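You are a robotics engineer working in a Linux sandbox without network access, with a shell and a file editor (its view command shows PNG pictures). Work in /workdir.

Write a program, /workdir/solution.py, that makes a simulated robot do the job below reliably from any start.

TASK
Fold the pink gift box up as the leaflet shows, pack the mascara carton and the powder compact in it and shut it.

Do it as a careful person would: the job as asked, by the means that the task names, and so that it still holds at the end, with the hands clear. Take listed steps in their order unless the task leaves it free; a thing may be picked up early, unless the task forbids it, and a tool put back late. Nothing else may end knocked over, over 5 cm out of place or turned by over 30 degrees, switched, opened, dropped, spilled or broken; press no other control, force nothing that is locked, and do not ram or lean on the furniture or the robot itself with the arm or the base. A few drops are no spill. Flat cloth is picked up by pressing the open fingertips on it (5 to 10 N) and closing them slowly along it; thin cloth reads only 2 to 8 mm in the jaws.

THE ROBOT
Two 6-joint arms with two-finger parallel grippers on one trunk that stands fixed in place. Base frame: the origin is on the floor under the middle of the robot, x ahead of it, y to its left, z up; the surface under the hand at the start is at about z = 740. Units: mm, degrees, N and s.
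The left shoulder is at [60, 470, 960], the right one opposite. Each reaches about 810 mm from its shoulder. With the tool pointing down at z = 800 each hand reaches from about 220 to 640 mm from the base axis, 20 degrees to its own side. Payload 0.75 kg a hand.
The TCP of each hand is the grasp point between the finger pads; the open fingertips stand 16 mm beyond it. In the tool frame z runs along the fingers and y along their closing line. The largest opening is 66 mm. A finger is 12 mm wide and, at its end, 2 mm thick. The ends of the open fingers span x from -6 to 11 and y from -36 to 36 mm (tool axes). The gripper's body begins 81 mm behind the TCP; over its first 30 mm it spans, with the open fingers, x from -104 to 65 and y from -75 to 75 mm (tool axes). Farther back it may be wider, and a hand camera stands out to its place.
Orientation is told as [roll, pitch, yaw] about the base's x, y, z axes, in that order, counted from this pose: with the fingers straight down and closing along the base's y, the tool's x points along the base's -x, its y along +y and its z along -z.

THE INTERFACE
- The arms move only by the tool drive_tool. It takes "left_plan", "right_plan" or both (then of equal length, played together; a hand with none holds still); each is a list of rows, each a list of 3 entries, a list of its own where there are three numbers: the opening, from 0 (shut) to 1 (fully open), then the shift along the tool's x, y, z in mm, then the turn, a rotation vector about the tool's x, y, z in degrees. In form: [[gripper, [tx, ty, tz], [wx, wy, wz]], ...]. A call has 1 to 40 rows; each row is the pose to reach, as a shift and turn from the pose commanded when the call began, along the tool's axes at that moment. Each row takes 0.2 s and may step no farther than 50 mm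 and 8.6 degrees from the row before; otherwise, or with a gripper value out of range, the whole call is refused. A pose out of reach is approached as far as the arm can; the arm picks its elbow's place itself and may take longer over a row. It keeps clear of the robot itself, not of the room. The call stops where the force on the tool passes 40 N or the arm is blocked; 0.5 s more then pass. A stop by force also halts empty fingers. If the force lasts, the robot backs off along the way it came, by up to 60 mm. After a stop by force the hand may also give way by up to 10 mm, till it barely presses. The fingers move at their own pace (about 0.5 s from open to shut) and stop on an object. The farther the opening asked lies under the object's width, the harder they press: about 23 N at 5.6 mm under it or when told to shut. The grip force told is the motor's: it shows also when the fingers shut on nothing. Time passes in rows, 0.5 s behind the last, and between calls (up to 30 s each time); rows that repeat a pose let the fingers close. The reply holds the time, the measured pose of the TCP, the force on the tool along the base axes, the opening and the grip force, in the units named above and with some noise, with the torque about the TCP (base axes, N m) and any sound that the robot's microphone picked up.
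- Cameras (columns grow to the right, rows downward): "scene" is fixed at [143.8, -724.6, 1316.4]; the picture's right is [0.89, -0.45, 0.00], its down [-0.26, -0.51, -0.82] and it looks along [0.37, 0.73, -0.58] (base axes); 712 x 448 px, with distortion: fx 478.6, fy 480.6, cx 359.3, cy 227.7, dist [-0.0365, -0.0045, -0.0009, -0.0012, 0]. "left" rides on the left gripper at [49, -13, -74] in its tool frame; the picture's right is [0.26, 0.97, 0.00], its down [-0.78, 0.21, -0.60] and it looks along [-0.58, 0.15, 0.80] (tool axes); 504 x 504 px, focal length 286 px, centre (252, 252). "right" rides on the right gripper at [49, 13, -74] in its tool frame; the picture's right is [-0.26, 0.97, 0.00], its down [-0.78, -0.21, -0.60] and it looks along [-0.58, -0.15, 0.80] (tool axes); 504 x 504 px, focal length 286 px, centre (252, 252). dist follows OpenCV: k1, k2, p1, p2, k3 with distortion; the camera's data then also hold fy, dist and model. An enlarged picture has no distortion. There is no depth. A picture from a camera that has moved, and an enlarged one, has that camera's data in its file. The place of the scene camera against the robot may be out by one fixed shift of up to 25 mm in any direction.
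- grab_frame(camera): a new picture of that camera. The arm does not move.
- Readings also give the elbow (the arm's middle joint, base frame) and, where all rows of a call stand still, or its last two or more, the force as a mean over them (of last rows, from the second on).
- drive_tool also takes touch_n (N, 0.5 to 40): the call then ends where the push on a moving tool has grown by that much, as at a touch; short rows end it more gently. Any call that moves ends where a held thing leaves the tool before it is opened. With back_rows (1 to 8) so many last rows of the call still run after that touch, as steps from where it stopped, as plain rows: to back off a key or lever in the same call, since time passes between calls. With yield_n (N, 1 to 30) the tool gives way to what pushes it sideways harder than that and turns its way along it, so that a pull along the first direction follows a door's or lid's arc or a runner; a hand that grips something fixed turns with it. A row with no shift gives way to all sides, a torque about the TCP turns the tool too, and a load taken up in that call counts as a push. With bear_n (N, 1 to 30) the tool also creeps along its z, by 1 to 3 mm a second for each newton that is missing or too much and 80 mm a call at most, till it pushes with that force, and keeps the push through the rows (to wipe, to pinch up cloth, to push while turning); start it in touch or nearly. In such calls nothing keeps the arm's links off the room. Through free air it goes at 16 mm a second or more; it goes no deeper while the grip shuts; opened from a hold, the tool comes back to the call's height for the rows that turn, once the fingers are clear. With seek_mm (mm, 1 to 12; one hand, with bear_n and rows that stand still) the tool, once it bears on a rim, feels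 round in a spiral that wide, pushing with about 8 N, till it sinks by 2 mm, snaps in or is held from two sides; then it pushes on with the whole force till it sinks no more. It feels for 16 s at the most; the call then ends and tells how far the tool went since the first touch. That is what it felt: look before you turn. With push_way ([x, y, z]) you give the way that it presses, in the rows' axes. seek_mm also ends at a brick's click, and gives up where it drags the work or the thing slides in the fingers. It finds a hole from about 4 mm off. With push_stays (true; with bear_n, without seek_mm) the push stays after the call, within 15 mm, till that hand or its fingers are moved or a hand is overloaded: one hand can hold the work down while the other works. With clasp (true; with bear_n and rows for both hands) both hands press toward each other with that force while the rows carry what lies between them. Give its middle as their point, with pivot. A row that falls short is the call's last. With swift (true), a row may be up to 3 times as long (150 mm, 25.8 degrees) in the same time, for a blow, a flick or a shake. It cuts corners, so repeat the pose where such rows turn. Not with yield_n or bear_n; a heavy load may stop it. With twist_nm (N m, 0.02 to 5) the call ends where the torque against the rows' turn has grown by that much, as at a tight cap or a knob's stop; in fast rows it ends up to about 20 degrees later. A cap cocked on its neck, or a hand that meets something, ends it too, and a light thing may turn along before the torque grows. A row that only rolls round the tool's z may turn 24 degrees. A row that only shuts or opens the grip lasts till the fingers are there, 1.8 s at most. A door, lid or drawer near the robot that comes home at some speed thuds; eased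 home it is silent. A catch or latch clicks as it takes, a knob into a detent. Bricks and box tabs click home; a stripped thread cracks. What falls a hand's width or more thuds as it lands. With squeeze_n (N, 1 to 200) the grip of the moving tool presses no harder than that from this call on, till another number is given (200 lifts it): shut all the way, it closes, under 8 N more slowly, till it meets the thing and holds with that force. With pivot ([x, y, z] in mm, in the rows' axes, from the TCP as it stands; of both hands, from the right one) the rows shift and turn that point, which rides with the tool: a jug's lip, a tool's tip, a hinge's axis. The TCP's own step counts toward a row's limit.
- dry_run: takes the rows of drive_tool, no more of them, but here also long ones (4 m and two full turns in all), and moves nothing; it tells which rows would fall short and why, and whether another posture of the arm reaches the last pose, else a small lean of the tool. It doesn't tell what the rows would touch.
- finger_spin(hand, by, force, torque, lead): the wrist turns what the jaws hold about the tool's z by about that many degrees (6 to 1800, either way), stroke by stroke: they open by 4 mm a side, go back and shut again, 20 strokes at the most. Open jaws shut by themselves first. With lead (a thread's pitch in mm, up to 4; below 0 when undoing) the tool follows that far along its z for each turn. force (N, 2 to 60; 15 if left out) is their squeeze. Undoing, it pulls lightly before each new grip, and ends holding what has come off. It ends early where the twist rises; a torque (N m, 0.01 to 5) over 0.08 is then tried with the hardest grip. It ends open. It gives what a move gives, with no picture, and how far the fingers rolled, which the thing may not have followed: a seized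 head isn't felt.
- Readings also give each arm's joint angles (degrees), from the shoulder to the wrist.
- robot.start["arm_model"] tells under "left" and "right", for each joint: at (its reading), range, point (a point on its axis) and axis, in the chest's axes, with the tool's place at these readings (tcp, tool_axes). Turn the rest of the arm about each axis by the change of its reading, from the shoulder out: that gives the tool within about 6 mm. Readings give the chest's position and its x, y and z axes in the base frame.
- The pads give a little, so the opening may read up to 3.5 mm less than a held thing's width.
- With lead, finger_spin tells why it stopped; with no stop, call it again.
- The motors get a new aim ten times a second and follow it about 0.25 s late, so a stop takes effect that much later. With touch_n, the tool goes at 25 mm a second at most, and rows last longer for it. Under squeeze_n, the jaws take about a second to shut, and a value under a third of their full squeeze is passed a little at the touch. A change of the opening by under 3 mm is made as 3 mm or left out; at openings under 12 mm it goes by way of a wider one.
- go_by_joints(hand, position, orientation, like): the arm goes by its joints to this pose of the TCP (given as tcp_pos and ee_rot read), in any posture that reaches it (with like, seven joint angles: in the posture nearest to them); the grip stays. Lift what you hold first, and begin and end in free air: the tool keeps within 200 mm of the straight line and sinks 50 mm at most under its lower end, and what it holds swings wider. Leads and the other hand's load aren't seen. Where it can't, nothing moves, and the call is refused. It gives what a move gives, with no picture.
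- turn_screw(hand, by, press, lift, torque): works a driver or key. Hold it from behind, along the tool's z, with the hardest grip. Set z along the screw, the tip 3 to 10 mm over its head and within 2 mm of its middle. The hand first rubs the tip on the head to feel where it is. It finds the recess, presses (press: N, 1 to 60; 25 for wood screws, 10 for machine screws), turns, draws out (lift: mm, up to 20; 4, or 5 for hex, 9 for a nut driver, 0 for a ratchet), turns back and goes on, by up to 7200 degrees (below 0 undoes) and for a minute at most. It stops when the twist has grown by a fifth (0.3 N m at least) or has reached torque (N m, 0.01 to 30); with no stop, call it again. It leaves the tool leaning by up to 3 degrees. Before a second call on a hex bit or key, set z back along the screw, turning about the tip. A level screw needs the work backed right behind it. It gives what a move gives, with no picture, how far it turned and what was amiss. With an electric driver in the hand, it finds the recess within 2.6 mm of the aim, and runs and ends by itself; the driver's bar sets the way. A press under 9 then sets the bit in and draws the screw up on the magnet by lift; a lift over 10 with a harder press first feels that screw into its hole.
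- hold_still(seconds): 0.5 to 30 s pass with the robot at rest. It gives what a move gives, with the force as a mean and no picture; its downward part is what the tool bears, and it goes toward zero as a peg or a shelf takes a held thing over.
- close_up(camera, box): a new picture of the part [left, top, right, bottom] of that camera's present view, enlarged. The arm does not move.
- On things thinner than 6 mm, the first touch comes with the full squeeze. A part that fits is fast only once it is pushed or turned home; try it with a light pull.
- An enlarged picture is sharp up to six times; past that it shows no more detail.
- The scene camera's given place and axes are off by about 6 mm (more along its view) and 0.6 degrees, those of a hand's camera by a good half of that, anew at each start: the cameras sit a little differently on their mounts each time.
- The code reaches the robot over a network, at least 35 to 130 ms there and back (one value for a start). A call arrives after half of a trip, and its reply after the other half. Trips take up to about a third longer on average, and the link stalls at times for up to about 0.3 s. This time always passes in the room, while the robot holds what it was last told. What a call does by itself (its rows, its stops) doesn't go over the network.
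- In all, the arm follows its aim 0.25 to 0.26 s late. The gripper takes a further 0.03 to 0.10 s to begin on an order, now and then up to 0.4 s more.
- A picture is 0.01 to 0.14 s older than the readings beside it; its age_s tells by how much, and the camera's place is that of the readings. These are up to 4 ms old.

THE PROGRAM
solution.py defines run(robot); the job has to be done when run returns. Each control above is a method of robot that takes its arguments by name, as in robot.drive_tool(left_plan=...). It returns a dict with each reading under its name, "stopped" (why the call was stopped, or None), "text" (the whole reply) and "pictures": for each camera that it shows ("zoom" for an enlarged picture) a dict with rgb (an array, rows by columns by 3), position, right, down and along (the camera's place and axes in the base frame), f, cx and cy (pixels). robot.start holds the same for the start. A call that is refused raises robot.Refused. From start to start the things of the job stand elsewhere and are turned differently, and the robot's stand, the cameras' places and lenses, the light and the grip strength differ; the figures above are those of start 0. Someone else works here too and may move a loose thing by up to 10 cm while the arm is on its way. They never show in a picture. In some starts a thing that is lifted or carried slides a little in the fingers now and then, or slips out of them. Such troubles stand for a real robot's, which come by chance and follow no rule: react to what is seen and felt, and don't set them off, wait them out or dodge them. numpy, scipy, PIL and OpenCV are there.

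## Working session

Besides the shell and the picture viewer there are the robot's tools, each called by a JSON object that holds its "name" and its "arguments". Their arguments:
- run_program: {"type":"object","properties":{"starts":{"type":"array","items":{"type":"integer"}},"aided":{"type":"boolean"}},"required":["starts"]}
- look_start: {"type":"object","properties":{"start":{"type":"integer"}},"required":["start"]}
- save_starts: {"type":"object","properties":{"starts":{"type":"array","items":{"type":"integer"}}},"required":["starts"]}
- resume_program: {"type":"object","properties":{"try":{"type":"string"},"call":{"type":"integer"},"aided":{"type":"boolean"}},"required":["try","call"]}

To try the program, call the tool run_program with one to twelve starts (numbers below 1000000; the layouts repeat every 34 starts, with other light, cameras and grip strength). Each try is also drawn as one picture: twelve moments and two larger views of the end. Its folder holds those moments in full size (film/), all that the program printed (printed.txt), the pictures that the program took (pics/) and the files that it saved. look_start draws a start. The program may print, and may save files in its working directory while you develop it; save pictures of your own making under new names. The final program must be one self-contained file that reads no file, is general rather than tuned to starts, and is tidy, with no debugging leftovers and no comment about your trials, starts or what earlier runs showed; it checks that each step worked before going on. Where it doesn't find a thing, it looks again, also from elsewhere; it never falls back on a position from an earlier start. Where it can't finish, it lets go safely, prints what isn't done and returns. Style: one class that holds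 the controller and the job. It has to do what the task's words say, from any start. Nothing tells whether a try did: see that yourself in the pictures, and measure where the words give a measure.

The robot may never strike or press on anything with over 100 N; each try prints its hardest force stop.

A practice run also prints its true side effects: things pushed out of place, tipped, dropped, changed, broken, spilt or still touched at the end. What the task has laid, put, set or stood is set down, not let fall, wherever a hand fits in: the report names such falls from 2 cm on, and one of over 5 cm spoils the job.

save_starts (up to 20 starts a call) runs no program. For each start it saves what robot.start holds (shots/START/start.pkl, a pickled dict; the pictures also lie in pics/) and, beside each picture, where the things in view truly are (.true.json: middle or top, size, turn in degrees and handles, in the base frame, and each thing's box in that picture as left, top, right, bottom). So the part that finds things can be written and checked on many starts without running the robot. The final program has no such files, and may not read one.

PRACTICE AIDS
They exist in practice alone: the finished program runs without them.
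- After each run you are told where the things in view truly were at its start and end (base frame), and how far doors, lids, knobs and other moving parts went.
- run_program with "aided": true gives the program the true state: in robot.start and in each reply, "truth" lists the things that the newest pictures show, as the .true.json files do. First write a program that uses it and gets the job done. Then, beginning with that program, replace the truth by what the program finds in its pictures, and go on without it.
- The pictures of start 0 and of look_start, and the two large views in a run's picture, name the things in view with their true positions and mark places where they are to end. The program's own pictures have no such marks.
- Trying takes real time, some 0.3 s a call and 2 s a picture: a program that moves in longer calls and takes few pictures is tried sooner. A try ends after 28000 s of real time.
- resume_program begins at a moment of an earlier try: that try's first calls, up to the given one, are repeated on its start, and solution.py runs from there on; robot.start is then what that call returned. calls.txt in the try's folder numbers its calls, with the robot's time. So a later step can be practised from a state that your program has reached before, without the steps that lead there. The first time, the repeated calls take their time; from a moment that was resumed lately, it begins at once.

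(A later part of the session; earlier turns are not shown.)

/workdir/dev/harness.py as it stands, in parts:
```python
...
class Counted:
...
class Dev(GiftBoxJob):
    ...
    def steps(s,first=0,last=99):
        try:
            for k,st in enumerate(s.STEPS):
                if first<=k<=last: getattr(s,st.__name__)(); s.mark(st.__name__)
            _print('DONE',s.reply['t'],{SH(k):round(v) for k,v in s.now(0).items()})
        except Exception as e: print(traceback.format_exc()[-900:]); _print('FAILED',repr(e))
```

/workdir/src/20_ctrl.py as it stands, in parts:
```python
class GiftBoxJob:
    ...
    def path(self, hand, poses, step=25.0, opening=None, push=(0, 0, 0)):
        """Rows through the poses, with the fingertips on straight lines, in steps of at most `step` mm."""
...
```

```bash
cd /workdir && cat src/40_fold.py src/50_job.py
```

```text
    # ---------------------------------------------------------------- folding single panels

    def finger_at(self, hand, stance, finger):
        """Where in the box frame the place is that `put` would have set on its point."""
        return carry(inverse(self.box) @ self.tool(hand) @ inverse(self.put((0, 0, 0), stance, finger)) @ self.box,
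                     (0, 0, 0))

    def upright(self, hand, outward, tilt):
        """The stance, and the finger, that sets the inner face of an open finger against an edge facing outward."""
        facing = np.degrees(np.arctan2(outward[1], outward[0]))
        toward_shoulder = inverse(self.box)[:2, :2] @ (-1, SIDE[hand])
        sign = 1 if np.linalg.det([toward_shoulder, outward[:2]]) > 0 else -1
        if abs(outward[0]) > 0.7:
            sign = -sign
        return (facing - 90 * sign, 0, sign * tilt), sign * OPEN / 2

    def lift(self, hand, hinge, spot, angle, force):
        """Raises a flat panel by the friction of a finger that pushes against its free edge, so that it stays ajar."""
        outward = np.array([*PANELS[hinge][2], 0])
        edge, inward = np.array([*spot, 0]), -self.way(*outward)
        stance, finger = self.upright(hand, outward, 5)

        def at(point):
            return self.put(point, stance, finger)
        self.go(hand, at(edge + 5 * outward + 6 * Z), OPEN)
        rows = self.path(hand, [at(edge + 5 * outward)], 3)
        self.play({hand: rows + [(rows[-1][0], OPEN, -3 * Z)]})
        table = self.finger_at(hand, stance, finger)[2]
        self.play({hand: [(at(edge + away * outward + table * Z), OPEN, -2 * Z) for away in (3, 1, -1)]})
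        for down in (2, 4, 6):
            self.play({hand: [(at(edge - outward + table * Z), OPEN, 3 * inward - down * Z)]})
            if self.finger_at(hand, stance, finger)[2] < table + 1:
                break
        self.play({hand: [(at(edge - outward + table * Z), OPEN, force * inward)]})
        self.note("edge", table, self.finger_at(hand, stance, finger) - edge)
        folds = [folded(hinge, {**self.angles, hinge: raised}) for raised in np.linspace(0, angle, 9)[1:]]
        self.play({hand: [(at(carry(fold, edge)), OPEN, -force * self.way(*(fold[:3, :3] @ outward))) for fold in folds]})
        self.note("top", self.finger_at(hand, stance, finger) - carry(folds[-1], edge))
        self.move(hand, at(carry(folds[-1], edge + 8 * outward)), at(edge + 10 * outward + 45 * Z), step=6)
        self.angles[hinge] = 0.2 * angle
        self.see([self.shoot(hand)], [hinge])

    def push_over(self, hand, hinge, spot, angle, lean):
        """Hooks a finger behind a panel that stands ajar, bends it to the angle and lets the crease take a set."""
        outward = np.array([*PANELS[hinge][2], 0])
        edge, first = np.array([*spot, 0]), min(self.angles[hinge], 45)
        stance, finger = self.upright(hand, outward, 10)
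        rows = []
        for raised in np.linspace(first, angle, int((angle - first) / 5) + 2):
            fold = folded(hinge, {**self.angles, hinge: raised})
            along = fold[:3, :3] @ outward
            below = unit(-Z - 0.25 * outward) if raised < 76 else -along
            tip = carry(fold, edge) + 11 * below
            tip = tip - below * min(0, tip[2] - 0.5) / below[2] if tip[2] < 0.5 else tip
            leaning = stance + np.interp(raised, (25, 80), (0, 1)) * np.array(lean)
            rows.append((self.put(tip, leaning, finger), OPEN, -np.interp(raised, (30, 60), (6, 0)) * self.way(*along)))
        self.go(hand, pose(self.way(*(8 * outward))) @ rows[0][0], OPEN, 30 if first < 30 else 75)
        self.move(hand, rows[0][0], step=3)
        self.play({hand: rows})
        self.report(hand, 'over')
        self.wait(5)
        self.move(hand, *[row[0] for row in rows[:len(rows) // 3:-3]], step=12)
        self.angles[hinge] = SET * angle

    def fold_up(self, hinge, spot, hold, least, angles, lean=(0, 0, 0)):
        """Folds a panel up from the table with the right hand, till it stays at the least angle or more."""
        bends = iter(np.r_[angles, [angles[-1]] * 20])

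        def once(attempt):
            self.hold("left", *hold)
            if self.angles[hinge] < AJAR:
                self.lift("right", hinge, spot, 40, LIFT_PUSHES[attempt])
            if self.angles[hinge] >= AJAR:
                self.push_over("right", hinge, spot, next(bends), lean)
                self.look("right", hinge)
        self.insist(f"the {hinge} isn't folded up", lambda: self.angles[hinge] >= least, once, len(LIFT_PUSHES))

    def fold_ear(self, hand, name, hold, least, angle):
        """Bends an ear in from outside, till it stays at the least angle or more."""
        sign, end = np.sign(PANELS[name][3][0])
        stance = (90 * SIDE[hand], -23, 0)

        def once(attempt):
            hold()
            arc = [self.against(name, {name: turned}, (sign * 104, end * 110), stance, 0.0)
                   for turned in np.linspace(self.angles[name] - 15, angle + 5 * attempt, 20)]
            self.go(hand, arc[0], 0.0)
            self.move(hand, *arc, step=8)
            self.report(hand, 'over')
            self.wait(5)
            self.move(hand, *[self.against(name, {name: turned}, (sign * 104, end * 110), stance, 0.0)
                              for turned in np.linspace(angle, 55, 10)], step=10)
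            self.angles[name] = SET * angle
            self.look(hand, name, PANELS[name][0])
        self.insist(f"the {name} isn't folded in", lambda: self.angles[name] >= least, once)

    # ---------------------------------------------------------------- the front wall

    def hook(self, along, height, tilt):
        return self.put((0, along, height), (0, 0, -tilt), -25)

    def raise_front(self, attempt):
        """Gets a finger under the inner wall's edge, and raises the front wall so that it stays slanting."""
        hand = "left"
        self.hold("right", (0, 25), (-90, -25, 0), 0.0, 22)
        if self.angles["wall top"] + self.angles["front wall"] < AJAR:
            self.lift(hand, "wall top", (0, -181.4), 62, LIFT_PUSHES[attempt])
            if self.angles["wall top"] < AJAR:
                return
        self.go(hand, self.hook(-188, 1.5, 38), 50.0, 30)
        self.move(hand, *[self.hook(v, z, 38) for v, z in ((-173, 1.5), (-167, 25), (-156, 45), (-140, 52))], step=6)
        self.move(hand, *[self.hook(-68.1 - 46 * np.cos(np.radians(wall)), 46 * np.sin(np.radians(wall)),
                                    np.interp(wall, (45, 92), (38, 28))) for wall in range(45, 95, 7)], step=6)
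        self.report(hand, 'wall up')
        self.wait(4)
        self.move(hand, *[self.hook(*stop) for stop in ((-90, 42, 30), (-112, 32, 35), (-150, 60, 35), (-185, 100, 35))], step=12)
        self.angles["front wall"] = 48.0
        self.look(hand, "front wall", "wall top")

    def press_ears(self):
        """Lays the open fingers on both back ears and draws them down, so that both sides stand upright."""
        rotation = self.put((0, 0, 0), (-90, -48, 0))[:3, :3]

        def row(height, opening, down):
            return placed(carry(self.box, (0, 66, height)), rotation, np.array([-10.8, 0, -14])), opening, -down * Z
        self.go("right", row(70, OPEN, 0)[0], OPEN, 70)
        self.play({"right": [row(height, OPEN, down) for height, down in ((67, 0), (64, 1), (62, 3), (62, 5))]})
        self.play({"right": [row(*stop) for stop in np.linspace((62, OPEN, 5), (47, 25, 18), 10)]})
        self.report("right", 'pressed')

    def roll_front(self, attempt):
        """Rolls the inner wall over the front ears, and pinches and presses it till its tabs are in their slots."""
        hand = "left"

        def row(wall, curl, tilt, opening=None):
            top = np.interp(curl, (0, 57, 88, 114, 142), (0, 40, 71, 92, 96))
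            angles = {**self.angles, "front wall": wall, "wall top": top, "inner wall": curl - top}
            tip = carry(folded("inner wall", angles), (0, -172.6, 0))
            if opening is None:
                opening = float(np.clip((tip[1] + 69) / np.cos(np.radians(tilt)), 14, OPEN))
            return self.put(tip, (0, 0, -tilt), opening / 2), opening, 0 * Z

        def pinch(tilt):
            return self.put((0, -68.1 + self.width(hand) / 2, 24), (0, 0, -tilt))
        self.press_ears()
        curl = self.angles["wall top"] + self.angles["inner wall"]
        first = row(35, curl, 45, 14)[0]
        self.go(hand, pose(self.way(0, -20, 0)) @ first, 14.0, 110)
        self.move(hand, first, step=10)
        self.play({hand: [row(wall, np.interp(wall, (50, 88), (curl, 35)), np.interp(wall, (40, 88), (45, 30)), 14)
                          for wall in np.linspace(38, 88, 12)]})
        self.play({hand: [row(89, curl, 25) for curl in range(40, 107, 6)]})
        self.report(hand, 'over')
        self.play({hand: [row(89, curl, np.interp(curl, (106, 160), (25, 0))) for curl in range(110, 161, 5)]})
        self.report(hand, 'down')
        self.play({hand: [(pinch(0), 0.0, 0 * Z)] * 5})
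        self.report(hand, 'pinch')
        for tilt in (8, -6, 6, -6, 8, -8):
            if self.width(hand) < 11:
                break
            self.move(hand, pinch(tilt), step=3)
            self.report(hand, 'rock')
        self.move(hand, pinch(0), step=3)
        self.grip(hand, 34.0)
        self.angles.update({"front wall": 89.5, "wall top": 80.0, "inner wall": 100.0, "near side": 89.0, "far side": 89.0,
                            "near front ear": 90.0, "far front ear": 90.0, "near back ear": 78.0, "far back ear": 78.0})
        self.leave("right")
        self.withdraw(hand)
        self.look("right", "near back ear", "far back ear")
        self.mark('rolled')
        self.seat_tabs()

    def press_front(self, force):
        """Presses on top of the double front wall, unless the left hand does so already."""
        if not self.arms["left"].push.any():
            top = self.put((0, -57, 59), (90, -15, 0))
            self.go("left", pose(6 * Z) @ top, 0.0)
            self.play({"left": [(top, 0.0, -down * Z) for down in np.linspace(0, force, 8)]})

    def seat_tabs(self):
        self.press_front(24)
        self.report("left", 'top')
        self.wait(4)
        self.leave("left")

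    # ---------------------------------------------------------------- the lid

    def behind_lid(self, wall, along):
        return self.against("lid", {"back wall": wall, "lid": 0}, (0, 121.5 + along), (0, 0, 45), 14.0, -7.0)

    def raise_lid(self):
        """Takes the flap and raises the back wall by it, then pushes it upright, so that the lid stays slanting."""
        hand = "right"

        def at(wall):
            flap = np.interp(wall, (25, 58), (self.angles["flap"], 50))
            point = carry(folded("flap", {"back wall": wall, "lid": 0, "flap": flap}), (0, 263, BOARD / 2))
            return self.put(point, (0, 0, 90 - wall - flap))
        self.go(hand, pose(-40 * at(0)[:3, 2]) @ at(0), 30.0)
        self.move(hand, at(0), step=8)
        self.grip(hand, 0.0)
        self.move(hand, *[at(wall) for wall in np.linspace(0, 58, 20)[1:]], step=12)
        self.wait(3)
        self.move(hand, *[at(wall) for wall in np.linspace(58, 34, 6)[1:]], step=15)
        self.grip(hand, 34.0)
        self.move(hand, pose(-45 * at(34)[:3, 2]) @ at(34), step=12)
        self.report(hand, 'let go')
        arc = [self.behind_lid(wall, 100) for wall in np.linspace(12, 93, 24)]
        self.move(hand, self.put((0, 305, 150), (0, 0, 30)), self.put((0, 295, 45), (0, 0, 40)), opening=14.0)
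        self.move(hand, *arc, step=15)
        self.report(hand, 'upright')
        self.wait(4)
        self.move(hand, *arc[:4:-2], step=18)
        self.report(hand, 'let go')

    def close_lid(self):
        """Bends the lid over with one hand, and tucks the flap in with the other."""
        pusher, tucker = "right", "left"

        def on_lid(lid):
            tip = carry(folded("lid", {"back wall": 90, "lid": lid}), (0, 161.5, 0))
            tilt = np.interp(lid, (55, 75), (45, 35))
            opening = float(np.clip((70 - tip[1]) / np.cos(np.radians(tilt)), 14, OPEN))
            return self.put(tip, (0, 0, tilt), -opening / 2), opening, 0 * Z

        def on_flap(lid, flap, gap=0.0):
            angles = {"back wall": 90, "lid": lid, "flap": flap}
            return self.against("flap", angles, (0, 269), (90, -48, 0), 0.0, gap=gap), 0.0, 0 * Z

        self.go(tucker, self.put((0, -80, 48), (90, -48, 0)), 0.0, 90)
        self.move(tucker, self.put((0, -71, 48), (90, -48, 0)), step=4)
        self.move(pusher, *[self.behind_lid(wall, np.interp(wall, (45, 88), (100, 40))) for wall in np.linspace(30, 90, 18)], step=12)
        self.report(pusher, 'upright')
        self.play({pusher: [on_lid(lid) for lid in np.linspace(4, 58, 15)]})
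        self.report(pusher, 'over')
        flap = self.angles["flap"]
        self.move(tucker, self.put((0, -115, 70), (90, -48, 0)), self.put((0, -110, 135), (90, -48, 0)), on_flap(58, flap, 14)[0], step=12)
        self.play({tucker: [on_flap(58, angle) for angle in np.linspace(flap - 15, 108, 16)]})
        self.report(tucker, 'flap in')
        lids = np.linspace(60, 74, 8)
        self.play({tucker: [on_flap(lid, 108) for lid in lids], pusher: [on_lid(lid) for lid in lids]})
        self.report(tucker, 'tucked')
        self.move(tucker, pose(self.way(0, -25, 15)) @ self.arms[tucker].aim, self.put((0, -75, 115), (90, -30, 0)), self.put((0, -40, 105), (90, -20, 0)), step=8)
        self.play({tucker: [(self.put((0, -42, z), (90, -20, 0)), 0.0, -down * Z) for z, down in np.linspace((98, 0), (62, 4), 10)]})
        self.report(tucker, 'home')
        self.wait(5)
        self.move(pusher, pose(self.way(0, 30, 40)) @ self.arms[pusher].aim, step=8)
        self.move(tucker, pose(60 * Z) @ self.arms[tucker].aim, step=6)
        self.angles.update({"back wall": 89.0, "lid": 90.0, "flap": 88.0, "near wing": 90.0, "far wing": 90.0})

    # ---------------------------------------------------------------- the job

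    def lay_out(self):
        for hand in HANDS:
            self.anchor(hand)
        self.map_table(self.survey())
        self.mark('mapped')
        goal = self.clear_place(SIDES_AT, 176)
        self.clear_the_way(goal)
        self.bring(goal)
        self.survey()

    def fold_sides(self):
        hold = ((0, -50), (90, -32, 0), 20.0, 25)
        self.bring(self.clear_place(SIDES_AT, 176))
        self.fold_up("far side", (-136.4, 50), hold, 68, (143, 148))
        self.bring(self.clear_place(SIDES_AT, 126))
        self.fold_up("near side", (136.4, 50), hold, 68, (137, 143))

    def fold_ears(self):
        self.bring(self.clear_place(FRONT_AT, 150))
        for side in ("far", "near"):
            self.fold_ear("right", f"{side} back ear", lambda: self.hold("left", (0, -50), (90, -32, 0), 20.0, 25), 85, 154)
        self.withdraw("left")
        for side in ("far", "near"):
            self.fold_ear("left", f"{side} front ear", lambda: self.hold("right", (0, 25), (-90, -25, 0), 0.0, 22), 85, 151)

    def fold_front(self):
        self.insist("the front wall isn't up", lambda: self.angles["front wall"] > 35, self.raise_front, len(LIFT_PUSHES))
        self.mark('wall')
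        self.clicks = 0
        self.insist("the inner wall's tabs aren't in their slots", lambda: self.angles["inner wall"] > 90, self.roll_front, 2)

    def fold_lid_flaps(self):
        self.slide(self.clear_place(WINGS_AT, 158))
        for side in ("far", "near"):
            self.fold_ear("right", f"{side} back ear", lambda: self.press_front(18), 85, 154)
        self.mark('refolded')
        for side, sign in (("far", -1), ("near", 1)):
            self.fold_up(f"{side} wing", (sign * 123.3, 198), ((-sign * 35, 146), (90, -24, 0), OPEN, 25), 85, (168, 173), (0, -25, 0))
        self.mark('wings')
        self.fold_up("flap", (0, 290), ((0, 146), (90, -24, 0), OPEN, 25), 52, (115, 120), (0, 0, 25))

    def pack_both(self):
        self.withdraw("right")
        for name in THINGS:
            self.pack(name)

    def shut(self):
        self.slide(self.clear_place(LID_AT, 110))
        self.take_front()
        self.raise_lid()
        self.grip("left", 34.0)
        self.mark('raised')
        self.close_lid()
        self.withdraw("left")
        self.look("right", "lid", "back wall")

    STEPS = (lay_out, fold_sides, fold_ears, fold_front, fold_lid_flaps, pack_both, shut)
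```

```bash
cd /workdir && cat dev/harness.py dev/plan.py dev/p5.py dev/clear.py dev/ed.py; cat solution.py; ls runs | tail -8
```

```text
"""Practice only: joins src/*.py, and adds checkpoints and logging."""
import glob,pickle,os,sys,json,time,copy,traceback
def source(): return ''.join(open(f).read() for f in sorted(glob.glob('/workdir/src/*.py')))
exec(compile(source(),'job','exec'),globals())
np.set_printoptions(precision=1,suppress=True,linewidth=200)
T0=time.time()
def log(*a,**k): print(*a,**k,file=open('log.txt','a'))
SH=lambda k:''.join(w[0] for w in k.split()) if ' ' in k else k
def rename(k): return k[14:].replace('lid ','').replace('right','near').replace('left','far')
class Counted:
    def __init__(s,robot,n=0): s._r=robot; s.n=n; s.start=robot.start; s.Refused=robot.Refused; s.truth={}; s.note(robot.start)
    def note(s,r):
        for t in r.get('truth') or []: s.truth[t['name']]=dict(t,n=s.n)
    def __getattr__(s,a):
        def f(**kw):
            s.n+=1; r=getattr(s._r,a)(**kw); s.note(r)
            open('text.txt','a').write(f"#{s.n} {a} {r.get('text')}\n")
            if r.get('stopped'): log('STOP',s.n,r['stopped'])
            if r.get('heard'): log('SOUND',s.n,r['heard'])
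            return r
        return f
_print=print
def print(*a,**k):
    (_print if 'file' in k else log if os.path.basename(os.getcwd())!='dev' else _print)(*a,**k)
class Dev(GiftBoxJob):
    true_angles=True; off=np.eye(4)
    def mark(s,name):
        print('== mark',name,'call',s.robot.n,'t',s.reply['t'],'real %.0f'%(time.time()-T0))
        d={k:v for k,v in s.__dict__.items() if k!='robot'}; d['_n']=s.robot.n; d['_truth']=s.robot.truth
        pickle.dump(d,open(f'mark_{name}.pkl','wb'))
    @classmethod
    def resume(cls,robot,path):
        d=pickle.load(open(path,'rb')); s=cls.__new__(cls); s.robot=Counted(robot,d.pop('_n')); s.robot.truth=d.pop('_truth'); s.__dict__.update(d); return s
    def true_box(s):
        t=s.robot.truth['pink gift box']; return on_table(*t['centre'][:2],t['yaw'])
    def calibrate(s,pictures):
        ok=super().calibrate(pictures); s.dump('cal',pictures=pictures)
        if s.robot.truth:
            s.off=pose(s.box[:3,3]-s.true_box()[:3,3]); print('off',s.off[:2,3],'%.1f'%heading(inverse(s.true_box())@s.box),[s.arms[h].offsets for h in HANDS])
        return ok
    def dump(s,kind,**d):
        pickle.dump(dict(d,truth=copy.deepcopy(s.robot.truth),off=s.off,warmth=s.warmth,mounts={h:s.arms[h].mount for h in HANDS},n=s.robot.n),open(f'{kind}_{s.robot.n:04d}.pkl','wb'))
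    def now(s,since):
        return {rename(k):t['now'] for k,t in s.robot.truth.items() if 'now' in t and t['n']>=since and k.startswith('pink')}
    def truth(s,cam='scene'):
        if not s.robot.truth: return ''
        if cam: s.robot.grab_frame(camera=cam)
        b=s.robot.truth['pink gift box']; old=s.__dict__.setdefault('_old',{}); new={k:v for k,v in s.now(s.robot.n-2).items() if abs(v-old.get(k,0))>0.9}; old.update(new)
        d=inverse(s.box)@s.off@s.true_box()
        return ' '.join('%s=%.0f'%(SH(k),v) for k,v in sorted(new.items()))+' box %.0f,%.0f,%.0f d=%.0f,%.0f,%.1f %s'%(*b['centre'][:2],b['yaw']%360,*d[:2,3],heading(d),'tilt %s'%b['tilt'] if b.get('tilt') else '')
    def see(s,pictures,panels=(),**k):
        n=s.robot.n-len(pictures)+1; prior=(s.box.copy(),dict(s.angles)); super().see(pictures,panels,**k)
        txt=s.truth(); s.dump('see',pictures=pictures,panels=panels,prior=prior,since=n,est=(s.box.copy(),dict(s.angles)))
        print(s.robot.n,'see',pictures[0]['camera'][0],' '.join('%s~%.0f'%(SH(k),s.angles[k]) for k in panels),'|',txt)
        if s.robot.truth and s.true_angles:
            s.angles.update(s.now(n)); d=inverse(s.box)@s.off@s.true_box()
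            if np.linalg.norm(d[:2,3])>4.5 or abs(heading(d))>2: s.box=s.off@s.true_box(); print('  (true box taken)')
    def spot_thing(s,name,p):
        f,sc=super().spot_thing(name,p); t=s.robot.truth.get(name); s.dump('thing',pictures=[p],name=name,box=s.box,table=s.table)
        if t: print(s.robot.n,name[:7],p['camera'][0],'score %.2f'%sc,f[:2,3].round(),'d',(f-s.off)[:2,3]-t['centre'][:2],'%.0f'%(wrapped(2*(heading(f)-t['yaw']-90))/2),'z',t['centre'][2],'tilt',t.get('tilt'))
        return f,sc
    def note(s,*a): print('   ',*[np.round(x,1) if not isinstance(x,str) else x for x in a])
    def say(s,hand,txt='',part=TIP,end='\n'):
        f=lambda v:','.join('%.0f'%x for x in v)
        print(s.robot.n,hand[0],txt,'tip',f(carry(inverse(s.box)@s.tool(hand),part)),'err',f(s.box[:3,:3].T@s.error(hand,part)),'F',f(s.box[:3,:3].T@s.reply[hand+'_contact_force']),'w %.0f'%s.reply[hand+'_width'],end=end)
    def report(s,hand,txt):
        s.say(hand,txt,end=' | '); print(s.truth())
    def plan_drag(s,goal):
        sp,ps=super().plan_drag(goal); f=lambda b:'%.0f,%.0f,%.0f'%(*b[:2,3],heading(b)%360)
        print('drag',{h[0]:tuple(int(x) for x in v[:2]) for h,v in sp.items()},f(s.box),'>',f(ps[-1])); return sp,ps
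    def steps(s,first=0,last=99):
        try:
            for k,st in enumerate(s.STEPS):
                if first<=k<=last: getattr(s,st.__name__)(); s.mark(st.__name__)
            _print('DONE',s.reply['t'],{SH(k):round(v) for k,v in s.now(0).items()})
        except Exception as e: print(traceback.format_exc()[-900:]); _print('FAILED',repr(e))
"""Offline: plays the job's rows on an ideal robot and reports reach and clearances."""
import sys; sys.path.insert(0,'/workdir/dev')
from harness import *
import clear
class Ideal(Dev):
    def __init__(s,start=31,box=(410,0,180)):
        st=pickle.load(open(f'/workdir/shots/{start}/start.pkl','rb'))
        class R:
            start=st; n=0; truth={}
            def __getattr__(r,a): return lambda **k: st
        GiftBoxJob.__init__(s,R())
        s.box=on_table(*box); s.worst={}; s.rows=0
        for h in HANDS:
            a=s.arms[h]; a.joints=s.joints_for(h,s.rest(h),a.chain.at)[0]; a.aim=s.rest(h); a.adrift=False
    def low(s,k,v,info=''):
        if v<s.worst.get(k,(1e9,))[0]: s.worst[k]=(v,info)
    def play(s,paths,**o):
        for k in range(max(len(p) for p in paths.values())):
            s.rows+=1
            for h,p in paths.items():
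                t,w,f=p[min(k,len(p)-1)]; a=s.arms[h]
                q,miss=s.joints_for(h,t,a.joints); s.low('jstep',15-np.abs(q-a.joints).max(),h[0]); a.joints,a.aim,a.opening,a.push=q,t,w,np.array(f)
                _,P,_=forward(a.chain,q)
                s.low('reach',598-np.linalg.norm(P[4]-P[1])-miss,h[0]); r=np.minimum(q-a.chain.range[:,0],a.chain.range[:,1]-q); s.low('range',r.min(),h[0]+str(r.argmin()+1)); s.low('j5',abs(q[4]),h[0])
            if k%2: continue
            C={h:clear.cloud(h,s.arms[h].aim,s.arms[h].opening) for h in HANDS}
            d,p=clear.gap(C['left'],C['right']); s.low('hands',d,np.round(carry(inverse(s.box),p)))
            for h in paths:
                c=C[h]; s.low('platform',np.linalg.norm(np.c_[np.maximum(c[:,0]-170,0),np.maximum(c[:,2]-833,0)],axis=1).min(),h[0]+str(np.round(carry(inverse(s.box)@s.arms[h].aim,TIP)).astype(int))+str(q.round()))
                if s.clearance is not None:
                    z=c[:,2]-TABLE; m=((z<70)&(c[:,1]<0))|((z<250)&(c[:,0]>520))
                    if m.any(): r=s.clearance[cells(c[m]-np.outer(0.33*z[m]*(c[m,0]>520),X))]; s.low('obst',r.min(),h[0]+str(np.round(c[m][r.argmin()]).astype(int)))
    LIM=dict(jstep=0,reach=12,range=8,j5=12,hands=30,platform=45,obst=20)
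    def report(s,hand,txt):
        t=' '.join(f'{k}={v[0]:.0f}{v[1]}' for k,v in s.worst.items() if v[0]<s.LIM[k]); s.worst={}
        if t or txt.startswith('=='): print(txt,t)
    def say(s,*a,**k): pass
    def note(s,*a): pass
    def mark(s,n): s.report(None,f'== {n} {s.rows}')
    def shoot(s,c): return None
    def see(s,p,panels=(),**k): s.report(None,'see '+' '.join(panels))
    def find_thing(s,n,p=()): s.report(None,n)
    def spot_thing(s,n,p): return s.things[n],1
    def width(s,h): return 36 if any(np.linalg.norm((f-s.arms[h].aim)[:2,3])<30 for f in s.things.values()) else 8
    def error(s,h,part=TIP): return np.zeros(3)
    def tool(s,h): return s.arms[h].aim
    def wait(s,t): s.rows+=5*t
    def anchor(s,h): pass
def mapped(run):
    import c3
    j,shots=c3.load(run); j.box,j.arms,j.warmth=pickle.load(open(f'/workdir/runs/{run}/cal2.pkl','rb')); j.dump=lambda *a,**k:0
    for p in shots: p['opening']=66
    from c1 import truth
    T=truth(int(run.split('start')[1])); j.find_thing=lambda n,p:j.things.update({n:on_table(*T[n]['centre'][:2],T[n]['yaw']+90)})
    j.map_table([j.posed(p) for p in shots[3:15]])
    i=Ideal(int(run.split('start')[1]))
    for k in('box','table','obstacles','clearance','things'): setattr(i,k,getattr(j,k))
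    return i
from plan import *
j=mapped(sys.argv[1]); j.survey=lambda:0; j.map_table=lambda p:0; t0=time.time()
j.steps(0,int(sys.argv[2])); print(time.time()-t0,{k:v[:2,3] for k,v in j.things.items()})
"""Offline clearance model of the hands."""
import numpy as np
from scipy.spatial import cKDTree
def slab(lo,hi,d=6):
    g=[np.linspace(a,b,max(2,int((b-a)/d)+1)) for a,b in zip(lo,hi)]
    P=np.stack(np.meshgrid(*g,indexing='ij'),-1).reshape(-1,3)
    return P[((P==lo)|(P==hi)).any(1)]
def finger(w,sg):
    P=[]
    for z in np.arange(16,-66,-3.):
        t=16-z; x0,x1=-1.8-0.3*t,8.5+0.23*t
        o=np.interp(z,[-65,-60,-34,-14,16],[27,27,21,13,1.5]); i=0.07*t
        for x in np.linspace(x0,x1,5):
            for y in np.linspace(i,max(o,i+1),3): P.append((x,sg*(w/2+y),z))
    return np.array(P)
def body(hand):
    sg=-1 if hand=='left' else 1
    P=[slab((-30,-75,-100),(30,75,-68)),slab((-104,-24,-135),(-55,24,-85)),slab((-60,-15,-135),(-30,15,-100)),slab((30,sg*13-20,-100),(65,sg*13+20,-62)),slab((-35,-35,-215),(35,35,-100),10)]
    return np.vstack(P)
BODY={h:body(h) for h in('left','right')}
def cloud(hand,T,w,fingers=True):
    P=np.vstack([BODY[hand],finger(w,1),finger(w,-1)]) if fingers else BODY[hand]
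    return P@T[:3,:3].T+T[:3,3]
def gap(A,B):
    d,i=cKDTree(B).query(A); k=d.argmin(); return d[k],A[k]
def sub(f,a,b):
    f='/workdir/'+f; s=open(f).read(); assert s.count(a)>=1,(f,a); open(f,'w').write(s.replace(a,b))
def between(f,a,b,new):
    f='/workdir/'+f; s=open(f).read(); i=s.index(a); j=s.index(b,i) if b else len(s); open(f,'w').write(s[:i]+new+s[j:])
import sys; sys.path.insert(0,'/workdir/dev')
from harness import *
def run(robot):
    j=Dev(Counted(robot))
    shots=[]; sh=j.shoot
    def shoot(c): p=sh(c); shots.append(p); return p
    j.shoot=shoot
    try:
        j.survey()
        j.shoot('scene')
        print('box',j.box[:2,3],heading(j.box),'true',j.true_box()[:2,3],heading(j.true_box()))
    except j.Stuck as e: print('STUCK',e)
    del j.shoot
    pickle.dump((shots,j.robot.truth),open('shots.pkl','wb')); j.mark('cal')
034_start31
035_start31
036_start31
037_start31
038_start12
038_start15
038_start22
038_start26
```

```bash
cd /workdir && cat > solution.py <<'EOF'
import sys; sys.path.insert(0,'/workdir/dev')
from harness import *
def run(robot):
    Dev(Counted(robot)).steps(0,9)
EOF
df -h /workdir | tail -1; du -sh runs
```

```text
/dev/vda        252G  2.3G   79G   3% /
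721M	runs
```

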